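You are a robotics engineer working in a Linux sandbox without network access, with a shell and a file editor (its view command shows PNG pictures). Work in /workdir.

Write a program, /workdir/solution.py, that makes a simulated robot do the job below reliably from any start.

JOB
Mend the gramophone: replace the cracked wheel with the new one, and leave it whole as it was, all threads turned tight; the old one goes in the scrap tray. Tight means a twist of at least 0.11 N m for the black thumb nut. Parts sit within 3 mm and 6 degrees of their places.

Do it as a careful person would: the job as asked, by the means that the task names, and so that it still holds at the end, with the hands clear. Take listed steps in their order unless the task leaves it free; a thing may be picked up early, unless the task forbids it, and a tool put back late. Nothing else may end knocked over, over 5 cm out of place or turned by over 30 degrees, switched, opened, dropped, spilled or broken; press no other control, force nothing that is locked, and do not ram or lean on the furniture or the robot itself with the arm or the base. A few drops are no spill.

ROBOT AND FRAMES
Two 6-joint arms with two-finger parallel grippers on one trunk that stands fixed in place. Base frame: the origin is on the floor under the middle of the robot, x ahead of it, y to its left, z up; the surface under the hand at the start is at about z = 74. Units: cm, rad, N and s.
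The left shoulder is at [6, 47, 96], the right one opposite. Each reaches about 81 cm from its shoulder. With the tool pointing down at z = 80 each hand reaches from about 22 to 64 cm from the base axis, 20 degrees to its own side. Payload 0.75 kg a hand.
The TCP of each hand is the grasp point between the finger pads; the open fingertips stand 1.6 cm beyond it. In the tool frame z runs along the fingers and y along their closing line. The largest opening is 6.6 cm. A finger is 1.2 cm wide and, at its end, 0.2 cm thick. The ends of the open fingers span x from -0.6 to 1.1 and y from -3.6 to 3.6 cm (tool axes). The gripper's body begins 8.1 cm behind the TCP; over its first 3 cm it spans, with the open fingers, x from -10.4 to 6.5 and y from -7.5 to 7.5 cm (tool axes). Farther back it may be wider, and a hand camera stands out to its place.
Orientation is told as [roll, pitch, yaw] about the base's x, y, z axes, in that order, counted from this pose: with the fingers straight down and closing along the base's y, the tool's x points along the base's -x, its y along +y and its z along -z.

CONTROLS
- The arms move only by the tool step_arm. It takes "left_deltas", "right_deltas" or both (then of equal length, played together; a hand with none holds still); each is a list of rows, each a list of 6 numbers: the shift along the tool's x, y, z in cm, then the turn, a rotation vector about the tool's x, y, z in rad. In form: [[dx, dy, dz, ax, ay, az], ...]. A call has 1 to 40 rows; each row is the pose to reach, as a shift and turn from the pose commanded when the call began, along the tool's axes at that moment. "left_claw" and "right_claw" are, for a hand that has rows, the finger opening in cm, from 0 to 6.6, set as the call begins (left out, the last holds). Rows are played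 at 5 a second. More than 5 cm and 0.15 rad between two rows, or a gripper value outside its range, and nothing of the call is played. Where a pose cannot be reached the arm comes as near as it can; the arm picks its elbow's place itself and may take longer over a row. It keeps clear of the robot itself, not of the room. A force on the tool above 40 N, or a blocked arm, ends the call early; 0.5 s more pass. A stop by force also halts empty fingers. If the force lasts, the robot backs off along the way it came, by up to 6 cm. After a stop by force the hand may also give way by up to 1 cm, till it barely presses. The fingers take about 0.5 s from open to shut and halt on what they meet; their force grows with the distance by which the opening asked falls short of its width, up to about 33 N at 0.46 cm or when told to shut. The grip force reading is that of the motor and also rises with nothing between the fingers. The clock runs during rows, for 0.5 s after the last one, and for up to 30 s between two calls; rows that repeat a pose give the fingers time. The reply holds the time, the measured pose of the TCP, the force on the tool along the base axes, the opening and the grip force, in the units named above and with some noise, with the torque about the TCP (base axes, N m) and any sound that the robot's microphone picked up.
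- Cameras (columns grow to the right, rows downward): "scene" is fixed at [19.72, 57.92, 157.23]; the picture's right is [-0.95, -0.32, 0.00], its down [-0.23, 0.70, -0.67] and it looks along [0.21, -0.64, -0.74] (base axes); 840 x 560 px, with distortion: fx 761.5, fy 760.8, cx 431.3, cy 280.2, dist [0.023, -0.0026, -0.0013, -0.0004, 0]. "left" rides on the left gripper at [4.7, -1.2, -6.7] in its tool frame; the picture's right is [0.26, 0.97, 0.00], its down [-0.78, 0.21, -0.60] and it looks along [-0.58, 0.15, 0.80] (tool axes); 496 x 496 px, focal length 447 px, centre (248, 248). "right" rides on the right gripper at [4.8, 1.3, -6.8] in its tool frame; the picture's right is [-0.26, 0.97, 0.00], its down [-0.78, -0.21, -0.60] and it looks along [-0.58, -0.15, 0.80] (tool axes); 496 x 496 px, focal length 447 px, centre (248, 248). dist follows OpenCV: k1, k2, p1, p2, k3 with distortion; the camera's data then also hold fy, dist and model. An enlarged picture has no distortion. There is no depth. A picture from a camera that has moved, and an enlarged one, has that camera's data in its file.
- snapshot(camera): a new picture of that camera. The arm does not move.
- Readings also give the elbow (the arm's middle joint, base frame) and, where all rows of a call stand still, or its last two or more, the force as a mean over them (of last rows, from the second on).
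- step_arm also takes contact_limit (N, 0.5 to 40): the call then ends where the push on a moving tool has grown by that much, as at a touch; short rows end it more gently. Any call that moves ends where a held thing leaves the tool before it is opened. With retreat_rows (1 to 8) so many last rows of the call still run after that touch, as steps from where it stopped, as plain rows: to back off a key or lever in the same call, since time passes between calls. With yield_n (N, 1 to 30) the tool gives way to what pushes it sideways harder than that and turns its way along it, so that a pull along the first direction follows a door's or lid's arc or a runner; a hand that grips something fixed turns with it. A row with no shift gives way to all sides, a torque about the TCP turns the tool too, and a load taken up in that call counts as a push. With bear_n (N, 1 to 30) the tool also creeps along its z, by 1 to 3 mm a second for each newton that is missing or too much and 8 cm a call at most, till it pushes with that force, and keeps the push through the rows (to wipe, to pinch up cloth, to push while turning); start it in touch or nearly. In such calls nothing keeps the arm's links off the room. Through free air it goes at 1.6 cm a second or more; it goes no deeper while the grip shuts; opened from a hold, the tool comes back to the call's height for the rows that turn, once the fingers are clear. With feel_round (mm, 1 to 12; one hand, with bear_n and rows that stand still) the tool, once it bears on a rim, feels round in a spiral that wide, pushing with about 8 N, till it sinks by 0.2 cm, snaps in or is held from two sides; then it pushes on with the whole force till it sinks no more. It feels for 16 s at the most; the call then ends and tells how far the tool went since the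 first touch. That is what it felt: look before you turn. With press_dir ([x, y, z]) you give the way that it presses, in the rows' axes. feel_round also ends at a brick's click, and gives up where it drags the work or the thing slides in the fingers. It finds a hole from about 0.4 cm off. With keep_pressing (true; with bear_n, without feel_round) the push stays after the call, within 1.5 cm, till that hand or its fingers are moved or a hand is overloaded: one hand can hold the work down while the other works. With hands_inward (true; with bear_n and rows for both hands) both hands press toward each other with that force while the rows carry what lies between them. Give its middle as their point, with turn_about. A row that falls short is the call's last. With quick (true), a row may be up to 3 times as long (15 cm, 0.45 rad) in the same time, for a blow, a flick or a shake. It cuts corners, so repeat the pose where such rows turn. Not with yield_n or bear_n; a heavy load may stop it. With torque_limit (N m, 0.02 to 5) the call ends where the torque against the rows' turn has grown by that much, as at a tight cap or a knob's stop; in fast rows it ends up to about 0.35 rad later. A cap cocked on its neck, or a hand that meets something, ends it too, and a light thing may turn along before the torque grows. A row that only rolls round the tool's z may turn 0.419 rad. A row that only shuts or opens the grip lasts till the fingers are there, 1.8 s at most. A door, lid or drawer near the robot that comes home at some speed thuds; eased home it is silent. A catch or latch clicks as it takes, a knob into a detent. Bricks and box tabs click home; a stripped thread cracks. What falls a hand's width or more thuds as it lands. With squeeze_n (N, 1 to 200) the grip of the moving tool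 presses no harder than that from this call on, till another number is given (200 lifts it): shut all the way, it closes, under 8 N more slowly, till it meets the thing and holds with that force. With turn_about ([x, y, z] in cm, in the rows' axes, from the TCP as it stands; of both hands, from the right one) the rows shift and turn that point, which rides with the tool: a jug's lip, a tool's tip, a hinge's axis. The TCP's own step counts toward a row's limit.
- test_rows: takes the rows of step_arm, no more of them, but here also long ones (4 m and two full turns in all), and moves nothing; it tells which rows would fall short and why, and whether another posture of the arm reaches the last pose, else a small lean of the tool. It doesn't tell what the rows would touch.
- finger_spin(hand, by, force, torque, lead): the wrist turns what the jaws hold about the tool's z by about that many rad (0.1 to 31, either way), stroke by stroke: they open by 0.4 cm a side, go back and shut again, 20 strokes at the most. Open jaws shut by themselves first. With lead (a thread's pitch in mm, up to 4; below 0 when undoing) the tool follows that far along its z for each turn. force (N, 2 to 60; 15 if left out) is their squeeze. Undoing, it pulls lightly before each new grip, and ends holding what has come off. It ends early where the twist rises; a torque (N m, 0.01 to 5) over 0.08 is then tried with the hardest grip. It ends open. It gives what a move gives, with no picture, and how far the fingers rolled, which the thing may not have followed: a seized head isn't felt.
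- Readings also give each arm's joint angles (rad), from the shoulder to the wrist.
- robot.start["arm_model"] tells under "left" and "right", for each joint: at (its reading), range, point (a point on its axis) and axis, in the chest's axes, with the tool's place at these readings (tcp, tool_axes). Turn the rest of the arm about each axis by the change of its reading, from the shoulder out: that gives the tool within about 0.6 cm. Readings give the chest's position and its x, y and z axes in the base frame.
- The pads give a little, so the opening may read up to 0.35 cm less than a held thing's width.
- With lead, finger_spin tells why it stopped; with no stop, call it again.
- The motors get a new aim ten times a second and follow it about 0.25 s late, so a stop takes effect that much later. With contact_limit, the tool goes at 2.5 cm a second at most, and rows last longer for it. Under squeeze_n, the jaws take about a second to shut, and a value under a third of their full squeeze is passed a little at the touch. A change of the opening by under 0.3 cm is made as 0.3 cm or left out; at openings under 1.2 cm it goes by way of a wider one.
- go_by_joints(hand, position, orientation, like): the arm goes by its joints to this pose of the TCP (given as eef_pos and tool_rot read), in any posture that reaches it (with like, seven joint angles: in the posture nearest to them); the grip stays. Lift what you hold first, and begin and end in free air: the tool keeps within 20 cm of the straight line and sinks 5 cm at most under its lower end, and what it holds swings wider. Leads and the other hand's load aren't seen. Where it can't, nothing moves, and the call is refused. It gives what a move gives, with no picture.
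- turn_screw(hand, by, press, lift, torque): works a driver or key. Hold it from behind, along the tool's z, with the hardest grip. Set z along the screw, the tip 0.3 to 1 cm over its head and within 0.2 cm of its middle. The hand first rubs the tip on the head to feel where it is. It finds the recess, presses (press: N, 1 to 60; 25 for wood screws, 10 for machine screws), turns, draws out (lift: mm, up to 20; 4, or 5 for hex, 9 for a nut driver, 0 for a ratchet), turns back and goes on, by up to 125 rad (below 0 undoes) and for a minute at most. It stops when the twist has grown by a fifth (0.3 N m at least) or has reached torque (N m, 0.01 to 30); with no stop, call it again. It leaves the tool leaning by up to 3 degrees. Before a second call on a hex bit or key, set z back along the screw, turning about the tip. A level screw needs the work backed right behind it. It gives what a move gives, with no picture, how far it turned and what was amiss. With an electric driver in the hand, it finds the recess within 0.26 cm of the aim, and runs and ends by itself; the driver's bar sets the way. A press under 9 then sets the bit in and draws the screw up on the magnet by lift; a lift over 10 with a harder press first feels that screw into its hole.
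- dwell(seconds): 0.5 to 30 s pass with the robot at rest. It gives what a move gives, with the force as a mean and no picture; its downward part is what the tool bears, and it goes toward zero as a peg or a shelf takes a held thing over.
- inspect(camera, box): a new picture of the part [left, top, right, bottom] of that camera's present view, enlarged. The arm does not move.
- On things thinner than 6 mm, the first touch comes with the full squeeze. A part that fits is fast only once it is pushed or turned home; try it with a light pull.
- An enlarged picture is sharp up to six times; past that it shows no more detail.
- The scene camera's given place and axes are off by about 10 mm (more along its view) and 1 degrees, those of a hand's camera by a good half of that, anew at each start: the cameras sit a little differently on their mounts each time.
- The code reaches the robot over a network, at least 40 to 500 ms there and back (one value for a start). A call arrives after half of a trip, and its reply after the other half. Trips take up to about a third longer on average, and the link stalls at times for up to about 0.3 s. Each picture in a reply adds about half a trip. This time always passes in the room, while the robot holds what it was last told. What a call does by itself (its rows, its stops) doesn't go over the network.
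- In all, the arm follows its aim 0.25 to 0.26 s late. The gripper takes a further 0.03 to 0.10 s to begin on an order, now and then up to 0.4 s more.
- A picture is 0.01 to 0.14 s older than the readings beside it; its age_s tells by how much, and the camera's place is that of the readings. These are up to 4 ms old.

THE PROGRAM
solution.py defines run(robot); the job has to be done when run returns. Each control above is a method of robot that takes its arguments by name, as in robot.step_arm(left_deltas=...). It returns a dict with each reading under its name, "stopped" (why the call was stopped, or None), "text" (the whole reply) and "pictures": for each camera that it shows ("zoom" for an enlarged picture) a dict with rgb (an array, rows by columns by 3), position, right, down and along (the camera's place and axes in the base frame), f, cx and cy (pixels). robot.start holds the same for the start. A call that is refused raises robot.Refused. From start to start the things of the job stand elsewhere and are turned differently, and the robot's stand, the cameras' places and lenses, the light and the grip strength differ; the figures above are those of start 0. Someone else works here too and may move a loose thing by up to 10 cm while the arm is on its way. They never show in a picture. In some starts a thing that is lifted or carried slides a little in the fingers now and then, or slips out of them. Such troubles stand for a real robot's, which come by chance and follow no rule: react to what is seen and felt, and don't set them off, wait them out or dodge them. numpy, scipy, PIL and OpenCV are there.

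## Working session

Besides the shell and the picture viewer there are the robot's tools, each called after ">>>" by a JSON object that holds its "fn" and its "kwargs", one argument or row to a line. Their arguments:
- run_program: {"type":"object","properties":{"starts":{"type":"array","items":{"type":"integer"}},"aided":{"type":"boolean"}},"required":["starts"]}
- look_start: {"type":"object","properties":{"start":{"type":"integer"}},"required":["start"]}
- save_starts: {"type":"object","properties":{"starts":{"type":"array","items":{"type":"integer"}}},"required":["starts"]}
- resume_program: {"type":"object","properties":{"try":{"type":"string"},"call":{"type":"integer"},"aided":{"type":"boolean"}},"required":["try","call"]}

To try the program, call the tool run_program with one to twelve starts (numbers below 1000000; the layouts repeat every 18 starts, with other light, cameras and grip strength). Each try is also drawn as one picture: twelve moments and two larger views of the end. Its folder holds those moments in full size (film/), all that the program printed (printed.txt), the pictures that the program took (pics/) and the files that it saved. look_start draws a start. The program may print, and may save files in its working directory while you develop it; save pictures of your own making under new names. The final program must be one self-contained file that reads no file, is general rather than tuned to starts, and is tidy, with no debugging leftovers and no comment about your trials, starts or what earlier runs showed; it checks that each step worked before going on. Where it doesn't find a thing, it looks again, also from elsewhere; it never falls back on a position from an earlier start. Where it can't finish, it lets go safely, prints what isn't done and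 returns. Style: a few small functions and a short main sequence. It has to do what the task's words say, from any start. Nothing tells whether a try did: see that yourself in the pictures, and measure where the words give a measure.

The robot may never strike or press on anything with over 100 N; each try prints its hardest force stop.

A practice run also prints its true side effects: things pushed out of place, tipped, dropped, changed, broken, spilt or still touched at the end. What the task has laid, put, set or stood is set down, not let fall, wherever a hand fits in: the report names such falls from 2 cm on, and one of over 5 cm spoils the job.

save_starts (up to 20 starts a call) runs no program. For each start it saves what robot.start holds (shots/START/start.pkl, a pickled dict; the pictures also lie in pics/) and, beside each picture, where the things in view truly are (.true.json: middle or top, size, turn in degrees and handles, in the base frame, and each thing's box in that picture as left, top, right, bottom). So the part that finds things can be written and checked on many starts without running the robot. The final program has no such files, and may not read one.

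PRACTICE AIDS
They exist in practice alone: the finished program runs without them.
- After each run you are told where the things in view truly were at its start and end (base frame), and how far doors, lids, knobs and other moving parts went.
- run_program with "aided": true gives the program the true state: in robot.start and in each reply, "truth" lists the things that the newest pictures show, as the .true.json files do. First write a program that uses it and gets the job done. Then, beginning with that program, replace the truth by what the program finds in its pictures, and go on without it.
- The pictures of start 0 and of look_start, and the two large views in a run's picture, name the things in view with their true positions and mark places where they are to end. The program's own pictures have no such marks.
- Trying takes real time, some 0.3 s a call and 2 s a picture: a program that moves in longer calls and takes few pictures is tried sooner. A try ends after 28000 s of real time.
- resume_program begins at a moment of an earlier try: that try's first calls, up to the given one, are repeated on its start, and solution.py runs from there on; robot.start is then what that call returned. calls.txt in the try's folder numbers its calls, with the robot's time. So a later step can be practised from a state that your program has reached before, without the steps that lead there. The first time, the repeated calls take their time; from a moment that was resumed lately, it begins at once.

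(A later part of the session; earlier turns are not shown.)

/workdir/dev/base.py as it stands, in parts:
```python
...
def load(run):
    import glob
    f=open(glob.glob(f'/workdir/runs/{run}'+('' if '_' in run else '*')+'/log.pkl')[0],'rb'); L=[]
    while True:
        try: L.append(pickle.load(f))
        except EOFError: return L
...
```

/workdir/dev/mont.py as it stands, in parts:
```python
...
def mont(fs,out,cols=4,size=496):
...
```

View /workdir/pics/m.png

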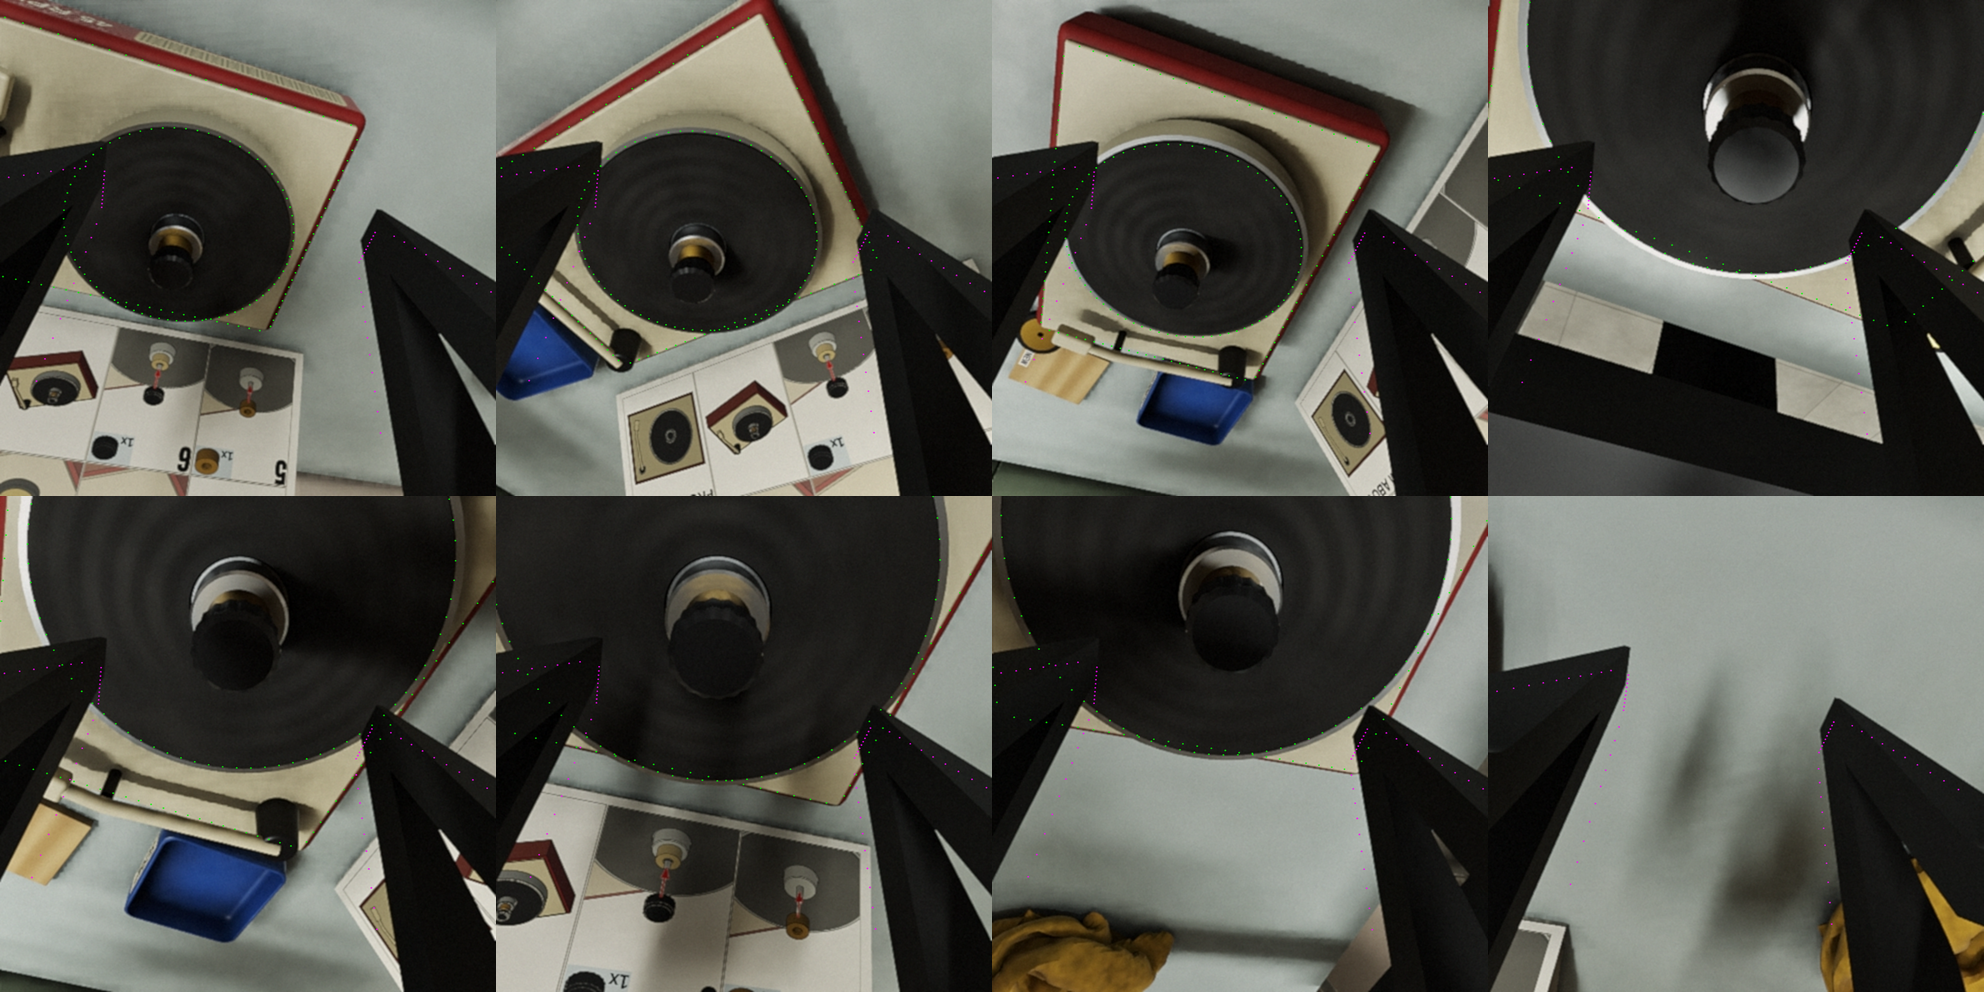

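```bash
cd /workdir; ls; ls dev; cat dev/base.py; cat dev/vis.py; cat dev/proto.py
```

```text
dev
pics
runs
shots
solution.py
start0
C.pkl
C2.pkl
D.pkl
V.pkl
__pycache__
a1.py
a2.py
a3.py
a4.py
a5.py
b1.py
b2.py
base.py
mont.py
plot.py
proto.py
vis.py
import numpy as np, pickle, time
from scipy.spatial.transform import Rotation as Rot
np.set_printoptions(precision=3,suppress=True,linewidth=160)
R0=np.diag([-1.,1,-1])
def ori(roll=0,pitch=0,yaw=0): return Rot.from_euler('xyz',[roll,pitch,yaw]).as_matrix()@R0
class Log:
    """wraps robot; stores every call"""
    def __init__(s,robot):
        s.r=robot; s.start=robot.start; s.Refused=robot.Refused; s.f=open('log.pkl','wb'); s.last=robot.start; s.n=0
        pickle.dump(('start',{},robot.start),s.f)
    def __getattr__(s,name):
        def call(**k):
            out=getattr(s.r,name)(**k); s.n+=1
            pickle.dump((name,k,out),s.f); s.f.flush()
            if 'left_eef_pos' in out: s.last=out
            return out
        return call
def load(run):
    import glob
    f=open(glob.glob(f'/workdir/runs/{run}'+('' if '_' in run else '*')+'/log.pkl')[0],'rb'); L=[]
    while True:
        try: L.append(pickle.load(f))
        except EOFError: return L
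def pose(r,h): return np.array(r[h+'_eef_pos']),ori(*r[h+'_tool_rot'])
def move(rb,h,p,R,speed=3.,hold=0,**k):
    p0,Rc=pose(rb.last,h)
    d=Rc.T@(np.array(p)-p0); w=Rot.from_matrix(Rc.T@R).as_rotvec()
    n=int(min(40-hold,max(1,np.ceil(np.linalg.norm(d)/speed),np.ceil(np.linalg.norm(w)/0.12))))
    rows=[list(map(float,np.r_[d,w]*(i+1)/n)) for i in range(n)]
    rows+=[rows[-1]]*hold
    return rb.step_arm(**{h+'_deltas':rows},**k)
def claw(rb,h,w,**k): return rb.step_arm(**{h+'_deltas':[[0]*6],h+'_claw':w},**k)
def err(rb,h,p,R):
    p0,Rc=pose(rb.last,h); return np.r_[p0-p,np.degrees(Rot.from_matrix(Rc@R.T).as_rotvec())]
class Kin:
    def __init__(s,m):
        idx=[0,1,3,4,5,6]
        s.at=np.array(m['at'])[idx]; s.pt=np.array(m['point'])[idx]+[0,0,96]; s.ax=np.array(m['axis'])[idx]
        s.ax/=np.linalg.norm(s.ax,axis=1)[:,None]
        s.tcp=np.array(m['tcp'])+[0,0,96]; s.R=Rot.from_matrix(np.array(m['tool_axes']).T).as_matrix()
    def fk(s,q):
        R=np.eye(3); t=np.zeros(3); P=[];A=[]
        for i in range(6):
            P.append(R@s.pt[i]+t); A.append(R@s.ax[i])
            r=Rot.from_rotvec(s.ax[i]*(q[i]-s.at[i])).as_matrix()
            t=t+R@(s.pt[i]-r@s.pt[i]); R=R@r
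        p=R@s.tcp+t; A=np.array(A)
        return p,R@s.R,np.vstack([np.cross(A,p-np.array(P)).T,A.T])
    def ik(s,p,R,q):
        q=np.array(q,float)
        for _ in range(30):
            p0,Rc,J=s.fk(q); e=np.r_[p-p0,Rot.from_matrix(R@Rc.T).as_rotvec()]
            dq=np.linalg.solve(J,e); q+=dq*min(1,.3/np.abs(dq).max())
            if np.abs(dq).max()<1e-7: break
        return q
def qof(r,h): return np.array(r[h+'_joint angles'])[[0,1,3,4,5,6]]
from base import *
import cv2
from scipy.ndimage import map_coordinates, gaussian_filter, gaussian_filter1d
from scipy.optimize import least_squares
def unit(v): return v/np.linalg.norm(v,axis=-1,keepdims=True)
def rv(w): return Rot.from_rotvec(w).as_matrix()
class View:
    def __init__(s,d):
        s.rgb=d['rgb']; s.f,s.cx,s.cy=d['f'],d['cx']-.5,d['cy']-.5
        if 'dist' in d:
            K=np.array([[d['f'],0,s.cx],[0,d['fy'],s.cy],[0,0,1]]); K2=K.copy(); K2[1,1]=d['f']
            s.rgb=cv2.undistort(s.rgb,K,np.array(d['dist'],float),None,K2)
        s.p=np.array(d['position'],float); s.R=Rot.from_matrix(np.array([d['right'],d['down'],d['along']]).T).as_matrix()
        s.im=gaussian_filter(s.rgb.astype(np.float32),(.7,.7,0))
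        r,g,b=np.moveaxis(s.im,2,0)
        s.ch={'g':g,'lum':(r+g+b)/3,'red':r-g,'log':60*np.log(8+(r+g+b)/3),'yel':r-b}
    def proj(s,P,pose=None):
        p,R=pose or (s.p,s.R); c=(P-p)@R
        return c[...,:2]/np.maximum(c[...,2:],1e-3)*s.f+[s.cx,s.cy]
    def ray(s,uv):
        uv=np.asarray(uv,float); return np.concatenate([(uv-[s.cx,s.cy])/s.f,np.ones(uv.shape[:-1]+(1,))],-1)@s.R.T
    def at(s,uv,z):
        d=s.ray(uv); return s.p+d*((z-s.p[2])/d[...,2:])
    def samp(s,ch,uv): return map_coordinates(s.ch[ch],[uv[...,1],uv[...,0]],order=1,mode='nearest')
    def search(s,P,T,O,ch,sign,rng):
        uv=s.proj(P); t=unit(s.proj(P+.01*T)-uv); n=np.c_[t[:,1],-t[:,0]]
        n*=np.sign(np.sum(n*(s.proj(P+.01*O)-uv),1))[:,None]
        d=np.arange(-rng,rng+.1,.5)
        Q=uv[:,None]+d[None,:,None]*n[:,None]
        prof=sum(s.samp(ch,Q+k*t[:,None]) for k in (-2,0,2))/3
        g=sign*np.gradient(gaussian_filter1d(prof,1,axis=1),axis=1)*2
        i=np.argmax(g,1); ok=(i>0)&(i<len(d)-1); i=np.clip(i,1,len(d)-2); a=np.arange(len(i))
        y0,y1,y2=g[a,i-1],g[a,i],g[a,i+1]
        off=d[i]+.25*(y0-y2)/np.minimum(y0-2*y1+y2,-1e-6)
        q=uv+off[:,None]*n; H,W=s.rgb.shape[:2]
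        ok&=(y1>3)&(q>3).all(1)&(q[:,0]<W-4)&(q[:,1]<H-4)
        return ok,q,n
def circle(c,r,n=72):
    a=np.linspace(0,2*np.pi,n,endpoint=False); O=np.c_[np.cos(a),np.sin(a),0*a]
    return c+r*O,np.cross([0,0,1],O),O
def line(a,b,o,n=20):
    a,b=np.array(a,float),np.array(b,float); P=a+np.linspace(0,1,n)[:,None]*(b-a)
    return P,np.tile(unit(b-a),(n,1)),np.tile(np.array(o,float),(n,1))
def draw(v,sets,scale=2):
    im=cv2.resize(v.rgb,None,fx=scale,fy=scale,interpolation=cv2.INTER_CUBIC)
    for uv,col in sets:
        for u in uv:
            if np.abs(u).max()<5000: cv2.circle(im,tuple(int(round(x)) for x in ((u+.5)*scale-.5)*16),16,col,-1,cv2.LINE_AA,4)
    return im
from vis import *
S=np.array([43.5,10.5,0]); Z=np.array([0,0,1.])
def rvec(R): return Rot.from_matrix(R).as_rotvec()
class Hand:
    def __init__(s,rb,side,D=(0,0,0),shift=(0,0,0)):
        s.rb=rb; s.side=side; s.D=rv(np.radians(D)); s.shift=np.array(shift,float); s.sh=np.array([6,47 if side=='left' else -47,96.])
    def rd(s,k): return s.rb.last[s.side+'_'+k]
    @property
    def p(s): return np.array(s.rd('eef_pos'))+s.shift
    @property
    def R(s): return s.D@ori(*s.rd('tool_rot'))
    def step(s,d=(0,0,0),w=(0,0,0),speed=3.,claw=None,hold=0,**k):
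        Rc=rv(-.025*unit(np.cross(Z,s.p-s.sh)))@ori(*s.rd('tool_rot'))
        row=np.r_[Rc.T@np.array(d,float),w]
        pure=np.abs(row[[0,1,3,4]]).max()<1e-9
        n=int(min(40-hold,max(1,np.ceil(np.linalg.norm(d)/speed),np.ceil(np.linalg.norm(w)/(.4 if pure else .14)))))
        if claw is not None: k[s.side+'_claw']=claw
        r=s.rb.step_arm(**{s.side+'_deltas':[(row*min(1,(i+1)/n)).tolist() for i in range(n+hold)]},**k)
        if r['stopped']: print('STOP',r['stopped'])
        return r
    def move(s,p,R=None,**k): return s.step(p-s.p,(0,0,0) if R is None else rvec(s.R.T@R),**k)
    def go(s,p,R,tol=.3,**k):
        s.move(p,R,**k)
        for i in range(3):
            if np.linalg.norm(p-s.p)<tol: break
            s.step(.8*(p-s.p),.8*rvec(s.R.T@R))
        print(s.rb.n,'go',p,s.p-p,np.degrees(rvec(s.R@R.T)))
    def swing(s,e,dz=0,**k):
        e=np.r_[e[:2],0]; return s.step(e+dz*Z,s.R.T@np.cross(s.R[:,2],e)/20,**k)
    def down(s,p,tol=.07,n=6):
        if s.p[2]-p[2]>.8: s.swing(p-s.p,p[2]+.5-s.p[2],speed=.7)
        for i in range(n):
            e=p-s.p; print('     ',e)
            if np.hypot(*e[:2])<tol and e[2]>-.1: break
            s.swing(.8*e,min(0,e[2]) if e[2]<-.05 else 0,speed=.3)
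        print(s.rb.n,'down',p,s.p-p,np.degrees(s.R[:2,2]),s.rd('force'))
def truth(rb,*names,cam='scene'):
    r=rb.snapshot(camera=cam) if cam else rb.last; out={}
    for t in r['truth']:
        for n in names:
            if n in t['name']: print('   T',t['name'],t.get('centre'),t.get('size'),t.get('yaw'),t.get('tilt'),t.get('foot_top_z')); out[n]=t
    return out
def say(r,h='left'):
    std=('t','left_','right_','chest','left joints','right joints')
    print('   R',r['t'],r['stopped'],r[h+'_eef_pos'],r[h+'_tool_rot'],r[h+'_force'],r[h+'_ft_torque'],r[h+'_width'],r[h+'_grasp_force'],[l for l in r['text'].split('\n') if not l.startswith(std[1:]) and not l.startswith('t:')])
def zoom(rb,P,half=45,cam='scene'):
    v=View(pickle.load(open('/workdir/shots/12/start.pkl','rb'))['pictures']['scene']); u=v.proj(np.array(P,float))
    return rb.inspect(camera=cam,box=[int(u[0]-half),int(u[1]-half),int(u[0]+half),int(u[1]+half)])
def left(rb): return Hand(rb,'left',(3.2,-1,-3.8),(.12,.15,0))
def kstep(s,p,R,speed=1.5,K=(5,11,4),**kw):
    d=p-s.p; w=rvec(s.R.T@R); Rr=ori(*s.rd('tool_rot'))
    wrist=s.p-20*Rr[:,2]; dw=d-20*((Rr@rv(w))[:,2]-Rr[:,2])
    side=unit(np.cross(Z,wrist-s.sh)); axes=np.array([Z,side,side]); piv=np.array([s.sh,s.sh,s.rd('elbow')])
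    dq=np.linalg.solve(np.cross(axes,wrist-piv).T,dw); k=np.array(K)*1e-3*np.clip(dq/[.002,.004,.008],-1,1)
    Rc=rv(-.025*side)@Rr
    kick=np.r_[Rc.T@(np.cross(axes,s.p-piv).T@k),Rc.T@(axes.T@k)]
    row=np.r_[Rc.T@d,w]; n=int(max(np.ceil(np.linalg.norm(d)/speed+1e-6),np.ceil(np.linalg.norm(w)/.12)))
    rows=[row*(i+1)/n+kick for i in range(n)]+[row+kick]+[row]
    if 'claw' in kw: kw[s.side+'_claw']=kw.pop('claw')
    r=s.rb.step_arm(**{s.side+'_deltas':[r.tolist() for r in rows]},**kw)
    if r['stopped']: print('STOP',r['stopped'])
    return r
def settle(s,p,R,tol=.13,n=6,**kw):
    for i in range(n):
        kstep(s,p,R,**kw); e=p-s.p
        if np.hypot(*e[:2])<tol and abs(e[2])<tol*1.3: break
    print(s.rb.n,'settle',p,s.p-p,np.degrees(s.R[:2,2]),s.rd('force'),s.rd('width'),i)
def push(s,dz,tw=0,n=1,hold=2,**kw):
    Rr=ori(*s.rd('tool_rot')); side=unit(np.cross(Z,s.p-s.sh)); arm=s.p-np.array([s.sh,s.rd('elbow')])
    J=np.cross(side,arm); q=J[:,2]*[1,.6]; q*=dz/(q@J[:,2])
    Rc=rv(-.025*side)@Rr; rows=[]
    for i in range(n+hold):
        f=min(1,(i+1)/n); rows.append(np.r_[Rc.T@(q@J)*f,rvec(rv(Rc.T@side*q.sum()*f)@rv([0,0,tw*f]))].tolist())
    r=s.rb.step_arm(**{s.side+'_deltas':rows},**kw); say(r); return r
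def fetch(rb,L,name,A,z,op,guess):
    P=np.r_[guess,0.]
    settle(L,P+max(z+7,L.p[2])*Z,A,n=1,speed=3,claw=op); settle(L,P+(z+5)*Z,A,n=1,speed=3); t=truth(rb,name,cam='left')[name]['centre']; L.step(); P=np.r_[t[:2],0]
    settle(L,P+(z+2)*Z,A,n=2); settle(L,P+z*Z,A); say(L.step(claw=0,hold=2)); truth(rb,name,cam='left'); L.step()
def onto(rb,L,name,A,W,zhigh,z,bear=8):
    settle(L,np.r_[L.p[:2],zhigh],A,n=1); settle(L,W+zhigh*Z,A,n=2,speed=3)
    for k in range(4):
        t=truth(rb,name,cam='left')[name]['centre']; P=L.p+W-t; P[2]=z
        settle(L,P,A,tol=.1); truth(rb,name,cam='left')
        r=rb.step_arm(left_deltas=[[0]*6]*2,bear_n=bear,feel_round=5); say(r); truth(rb,name,'portable',cam='left')
        if r['stopped']: break
        L.step([0,0,1.5])
```

```bash
cd /workdir; cat dev/b1.py; cat dev/b2.py; cat solution.py; cat dev/mont.py; cat dev/plot.py
```

```text
from vis import *
from mont import mont
D=pickle.load(open('/workdir/dev/D.pkl','rb'))
class V:
    def __init__(s,h,r,d):
        s.rgb=d['rgb']; s.f=d['f']; s.c=np.array([d['cx'],d['cy']])-.5
        s.p,s.R=pose(r,h); s.w=r[h+'_width']; s.h=h
        s.mp=s.R.T@(d['position']-s.p); s.mR=s.R.T@Rot.from_matrix(np.array([d['right'],d['down'],d['along']]).T).as_matrix()
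        s.g=gaussian_filter(s.rgb[...,1].astype(float),.7); s.l=np.log(s.g+10)
    def ptool(s,P,c):
        q=(P-s.mp-c[7:10])@(rv(c[10:13])@s.mR); return q[...,:2]/np.maximum(q[...,2:],.1)*s.f+s.c
    def proj(s,P,c): return s.ptool((P@rv([0,0,c[3]]).T+c[:3]-s.p)@(rv(c[4:7])@s.R),c)
    def cam(s,c): return (s.p+rv(c[4:7])@s.R@(s.mp+c[7:10])-c[:3])@rv([0,0,c[3]])
def samp(im,uv): return map_coordinates(im,[uv[...,1],uv[...,0]],order=1,cval=np.nan)
def normals(uv): t=np.gradient(uv,axis=-2); return unit(np.stack([t[...,1],-t[...,0]],-1)+1e-9)
def score(v,uv,blur):
    g=np.log(gaussian_filter(v.g,blur)+10); n=normals(uv)*blur
    return np.nan_to_num(np.clip(samp(g,uv+n)-samp(g,uv-n),0,1)).sum(-1)
def search(v,uv,rng):
    n=normals(uv); d=np.arange(-rng-1,rng+1.1,.5); t=n[:,::-1]*[1,-1]
    prof=sum(samp(v.l,uv[:,None]+d[:,None]*n[:,None]+k*t[:,None]) for k in(-2,0,2))/3
    g=np.nan_to_num(prof[:,4:]-prof[:,:-4]); w=g*np.exp(-.5*(d[2:-2]/rng)**2); i=w.argmax(1)
    wt=np.where(abs(np.arange(g.shape[1])-i[:,None])<=4,np.maximum(g-.5*g[np.arange(len(i)),i,None],0),0)+1e-9
    off=(wt*d[2:-2]).sum(1)/wt.sum(1)
    return (g.max(1)>.15)&~np.isnan(prof).any(1),uv+off[:,None]*n,n
G=dict(hx=10.3,hy=12.8,cx=0,cy=-2.5,zd=5.8,th=.2,rm=8.15,zm=9.1,
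       bx=.6,by=.2,bz=1.6,ax=1.4,ay=1.8,ex=-.6,fx=-1.6,fy=0,ey=0)
def case_edges(g,cam):
    E=[]; c=np.array([g['cx'],g['cy'],0])
    for o,hw,L in (((1,0,0),g['hx'],12),((-1,0,0),g['hx'],12),((0,1,0),g['hy'],9.5),((0,-1,0),g['hy'],9.5)):
        o=np.array(o,float); t=np.cross([0,0,1],o); m=c+o*hw+[0,0,g['zd']-g['th']*((cam-c)@o>hw)]
        E.append(np.linspace(m-t*L,m+t*L,24))
    E.append(circle(np.array([0,0,g['zm']]),g['rm'])[0][::-1])
    return E
def finger_pts(g,w,s):
    return np.array([[g['ax'],g['ay'],-1.5],[g['bx'],g['by'],g['bz']],[g['bx'],g['ey'],g['bz']],[g['ex'],g['ey'],g['bz']],[g['fx'],g['fy'],-3]])*[1,s,1]+[0,s*w/2,0]
def finger_edges(g,w):
    E=[]
    for s in(1,-1):
        A,B,C,Ee,F=finger_pts(g,w,s)
        for a,b in((A,B),(C,Ee),(Ee,F)): E.append(np.linspace(a,b,12)[1:-1][::-s])
    return E
def mask(v,g,c):
    m=np.zeros(v.g.shape,np.uint8)
    for s in(1,-1):
        u=v.ptool(finger_pts(g,v.w,s),c); u[0]+=9*(u[0]-u[1]); u[4]+=9*(u[4]-u[3]); cv2.fillPoly(m,[u.astype(np.int32)],1)
    return cv2.dilate(m,np.ones((13,13)))
def measure(v,g,c,rng,case=True):
    M=[search(v,v.ptool(e,c),min(rng,8)) for e in finger_edges(g,v.w)]
    if case:
        m=mask(v,g,c).astype(float)
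        for e in case_edges(g,v.cam(c)):
            ok,q,n=search(v,v.proj(e,c),rng); M.append((ok&(samp(m,q)==0),q,n))
    return [np.concatenate(x) for x in zip(*M)]
def resid(v,g,c,M,case=True):
    uv=v.ptool(np.vstack(finger_edges(g,v.w)),c)
    if case: uv=np.vstack([uv,v.proj(np.vstack(case_edges(g,v.cam(c))),c)])
    ok,q,n=M; return ((uv-q)*n).sum(1)[ok]
def fit(vs,g,c,sp,rngs,case=True,c0=None):
    sp=np.array(sp); c0=c.copy() if c0 is None else c0; x=(c-c0)/sp
    for rng in rngs:
        Ms=[measure(v,g,c0+x*sp,rng,case) for v in vs]
        s=least_squares(lambda x:np.concatenate([np.arcsinh(resid(v,g,c0+x*sp,M,case)*4/rng) for v,M in zip(vs,Ms)]+[x*3]),x); x=s.x
    return c0+x*sp,np.abs(s.fun[:-13])
def show(v,g,c): return draw(v,[(v.ptool(np.vstack(finger_edges(g,v.w)),c),(255,0,255)),(v.proj(np.vstack(case_edges(g,v.cam(c))),c),(0,255,0))])
SP=[5,5,.5,1e-4,.05,.05,.05,.5,.5,.5,.01,.01,.01]
if __name__=='__main__':
    ims=[];OUT={}
    for s in D:
        S=[t for t in D[s][1][3] if 'platter' in t['name']][0]['centre']
        for h,idx in(('left',[2,3,4]),('right',[15,16])):
            vs=[V(*D[s][j][:3]) for j in idx]; c=np.zeros(13); c[:3]=S[0],S[1],74; c0=c.copy()
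            v=V(*D[s][11 if h=='left' else 23][:3]); a=np.arange(-1.5,1.51,.15); T=np.stack(np.meshgrid(a,a,a),-1).reshape(-1,1,3)
            sc=sum(score(v,v.ptool(e-T,c),5) for e in finger_edges(G,v.w)); c[7:10]=T[sc.argmax(),0]
            c,e=fit([v],G,c,SP,(8,5),False,c0)
            a=np.radians(np.arange(-7,7.1,1)); best=[]
            v=vs[0]; W=np.stack(np.meshgrid(a,a,a[::2]),-1).reshape(-1,3); E=case_edges(G,v.cam(c))
            sc=sum(score(v,v.ptool((e+c[:3]-v.p)@(rv(W)@v.R),c),4) for e in E); c[4:7]=W[sc.argmax()]
            c,e=fit(vs[:1],G,c,SP,(12,6),c0=c0); c,e=fit(vs,G,c,SP,(12,6,3),c0=c0)
            print(s,h,c[:3]-c0[:3],np.degrees(c[4:7]),c[7:10],np.degrees(c[10:]),len(e),np.median(e).round(2),v.f); ims.append(show(vs[0],G,c)); OUT[s,h]=c,c0
    pickle.dump(OUT,open('C.pkl','wb')); mont(ims,'../pics/m.png',6,330)
import b1
from b1 import *
def meas(v,g,c,rng,m):
    M=[]
    for e in case_edges(g,v.cam(c)):
        ok,q,n=search(v,v.proj(e,c),rng); M.append((ok&(samp(m,q)==0),q,n))
    return [np.concatenate(x) for x in zip(*M)]
def res(v,g,c,M):
    ok,q,n=M; return ((v.proj(np.vstack(case_edges(g,v.cam(c))),c)-q)*n).sum(1)[ok]
def fit2(vs,g,c,sp,rngs,c0,m):
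    sp=np.array(sp); x=(c-c0)/sp
    for rng in rngs:
        Ms=[meas(v,g,c0+x*sp,rng,m) for v in vs]
        s=least_squares(lambda x:np.concatenate([np.arcsinh(res(v,g,c0+x*sp,M)*4/rng) for v,M in zip(vs,Ms)]+[x*3]),x); x=s.x
    return c0+x*sp,np.abs(s.fun[:-13])
if __name__=='__main__':
  OUT={};ims=[]
  for s in D:
    S=[t for t in D[s][1][3] if 'platter' in t['name']][0]['centre']; h='left'
    vs=[V(*D[s][j][:3]) for j in range(2,9)]; c=np.zeros(13); c[:3]=S[0],S[1],74; c0=c.copy()
    v=V(*D[s][11][:3]); m=cv2.dilate((v.g<40).astype(np.uint8),np.ones((13,13))).astype(float)
    a=np.radians(np.arange(-7,7.1,1)); v=vs[0]; W=np.stack(np.meshgrid(a,a,a[::2]),-1).reshape(-1,3); E=case_edges(G,v.cam(c))
    sc=sum(score(v,v.ptool((e+c[:3]-v.p)@(rv(W)@v.R),c),4) for e in E); c[4:7]=W[sc.argmax()]
    c,e=fit2(vs[:1],G,c,SP,(12,6),c0,m); c,e=fit2(vs[:3],G,c,SP,(20,12,6),c0,m); c,e=fit2(vs,G,c,SP,(20,12,6,3),c0,m)
    print(s,h,c[:3]-c0[:3],np.degrees(c[4:7]),c[7:10],np.degrees(c[10:]),len(e),np.median(e).round(2)); OUT[s]=c,c0,m
    # finger corners on the plane y=+-w/2
    v=V(*D[s][12][:3]); cs,_=cv2.findContours((v.g<60).astype(np.uint8),cv2.RETR_EXTERNAL,cv2.CHAIN_APPROX_NONE)
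    for k in sorted(cs,key=len)[-2:]:
        P=cv2.approxPolyDP(k,1.5,True)[:,0]
        if P[:,0].mean()>250:
            d=np.c_[(P-v.c)/v.f,np.ones(len(P))]@(rv(c[10:])@v.mR).T; o=v.mp+c[7:10]; X=o+d*((v.w/2-o[1])/d[:,1:2])
            print('     ',X[:,[0,2]].round(2).tolist()[:4])
    ims+=[show(v,G,c) for v in vs+[v]]
  pickle.dump(OUT,open('C2.pkl','wb')); mont(ims[:8],'../pics/m.png',4,496)
import sys; sys.path.insert(0,'/workdir/dev')
from proto import *
def run(robot):
    rb=Log(robot); L=Hand(rb,'left'); R=Hand(rb,'right')
    def look(H,p,yaw,claw=6.6):
        H.move(np.array(p,float),ori(0,0,yaw),claw=claw); kstep(H,np.array(p,float),ori(0,0,yaw)); return rb.snapshot(camera=H.side)
    look(R,[28,-20,105],0)
    t=look(L,[28,14,108],0)['truth']
    S=np.array([x for x in t if 'platter' in x['name']][0]['centre']); S[2]=0; print(S)
    look(L,S+[-13,0,102],0); look(L,S+[-9,8,100],-.8); look(L,S+[0,13,100],-1.55)
    for y in (-3,-1.5,0,1.5): 
        if y==-3: L.move(S+[0,0,94],ori(0,0,-1.5))
        look(L,S+[0,0,92],y)
    look(L,S+[-6,12,98],0); look(L,S+[-17,24,104],0)
    for w in (6.6,5,3.5,2): look(L,S+[-12,22,88],0,w)
    look(R,S+[-14,-21,100],.9); look(R,S+[-20,-14,100],.5); look(R,S+[-16,-30,102],0)
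    for y in (-1.5,0,1.5,3): look(R,S+[-14,-22,97],y)
    look(R,S+[-14,-32,92],1)
    for w in (6.6,5,3.5,2): look(R,S+[-12,-40,90],0,w)
import sys,glob
from PIL import Image, ImageDraw
def mont(fs,out,cols=4,size=496):
    rows=(len(fs)+cols-1)//cols
    im=Image.new('RGB',(size*cols,size*rows))
    for j,f in enumerate(fs):
        a=Image.open(f).convert('RGB') if isinstance(f,str) else Image.fromarray(f)
        s=size/max(a.size); a=a.resize((int(a.size[0]*s),int(a.size[1]*s)),Image.LANCZOS)
        if isinstance(f,str): ImageDraw.Draw(a).text((3,3),f.split('/')[-1],fill=(255,0,255))
        im.paste(a,((j%cols)*size,(j//cols)*size))
    im.save(out)
if __name__=='__main__':
    mont(sys.argv[4:],sys.argv[1],int(sys.argv[2]),int(sys.argv[3]))
import numpy as np, cv2
COL=[(200,0,0),(0,140,0),(0,0,220),(200,120,0),(160,0,160),(0,150,150),(0,0,0)]
def panel(series,title='',w=400,h=300):
    im=np.full((h,w,3),255,np.uint8)
    X=np.concatenate([s[0] for s in series]);Y=np.concatenate([s[1] for s in series])
    x0,x1,y0,y1=X.min(),X.max()+1e-9,Y.min(),Y.max()+1e-9
    for i,(x,y) in enumerate(series):
        P=np.c_[30+(np.array(x)-x0)/(x1-x0)*(w-40),h-20-(np.array(y)-y0)/(y1-y0)*(h-45)].astype(np.int32)
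        cv2.polylines(im,[P],False,COL[i%7],1,cv2.LINE_AA)
        for p in P: cv2.circle(im,tuple(map(int,p)),2,COL[i%7],-1)
    cv2.putText(im,f'{title} x[{x0:.3g},{x1:.3g}] y[{y0:.3g},{y1:.3g}]',(5,14),0,.45,(0,0,0),1,cv2.LINE_AA)
    cv2.rectangle(im,(0,0),(w-1,h-1),(150,150,150))
    return im
def grid(ps,out,cols=3):
    while len(ps)%cols: ps.append(ps[0]*0+255)
    cv2.imwrite(out,np.vstack([np.hstack(ps[i:i+cols]) for i in range(0,len(ps),cols)])[:,:,::-1])
```

```bash
cd /workdir; ls runs/024_start0/pics | head -70; python3 - <<'E'
import sys; sys.path.insert(0,'dev')
import pickle
from mont import mont
D=pickle.load(open('dev/D.pkl','rb'))
mont([D[0][j][2]['rgb'] for j in (1,2,3,7,11,12,13,14,15,17,22,25)],'pics/m.png',4,496)
E
```

```text
000_left.json
000_left.png
000_right.json
000_right.png
000_scene.json
000_scene.png
003_right.json
003_right.png
006_left.json
006_left.png
010_left.json
010_left.png
013_left.json
013_left.png
017_left.json
017_left.png
022_left.json
022_left.png
026_left.json
026_left.png
029_left.json
029_left.png
033_left.json
033_left.png
037_left.json
037_left.png
040_left.json
040_left.png
044_left.json
044_left.png
047_left.json
047_left.png
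051_left.json
051_left.png
054_left.json
054_left.png
058_right.json
058_right.png
061_right.json
061_right.png
065_right.json
065_right.png
068_right.json
068_right.png
072_right.json
072_right.png
076_right.json
076_right.png
079_right.json
079_right.png
083_right.json
083_right.png
086_right.json
086_right.png
090_right.json
090_right.png
093_right.json
093_right.png
097_right.json
097_right.png
```

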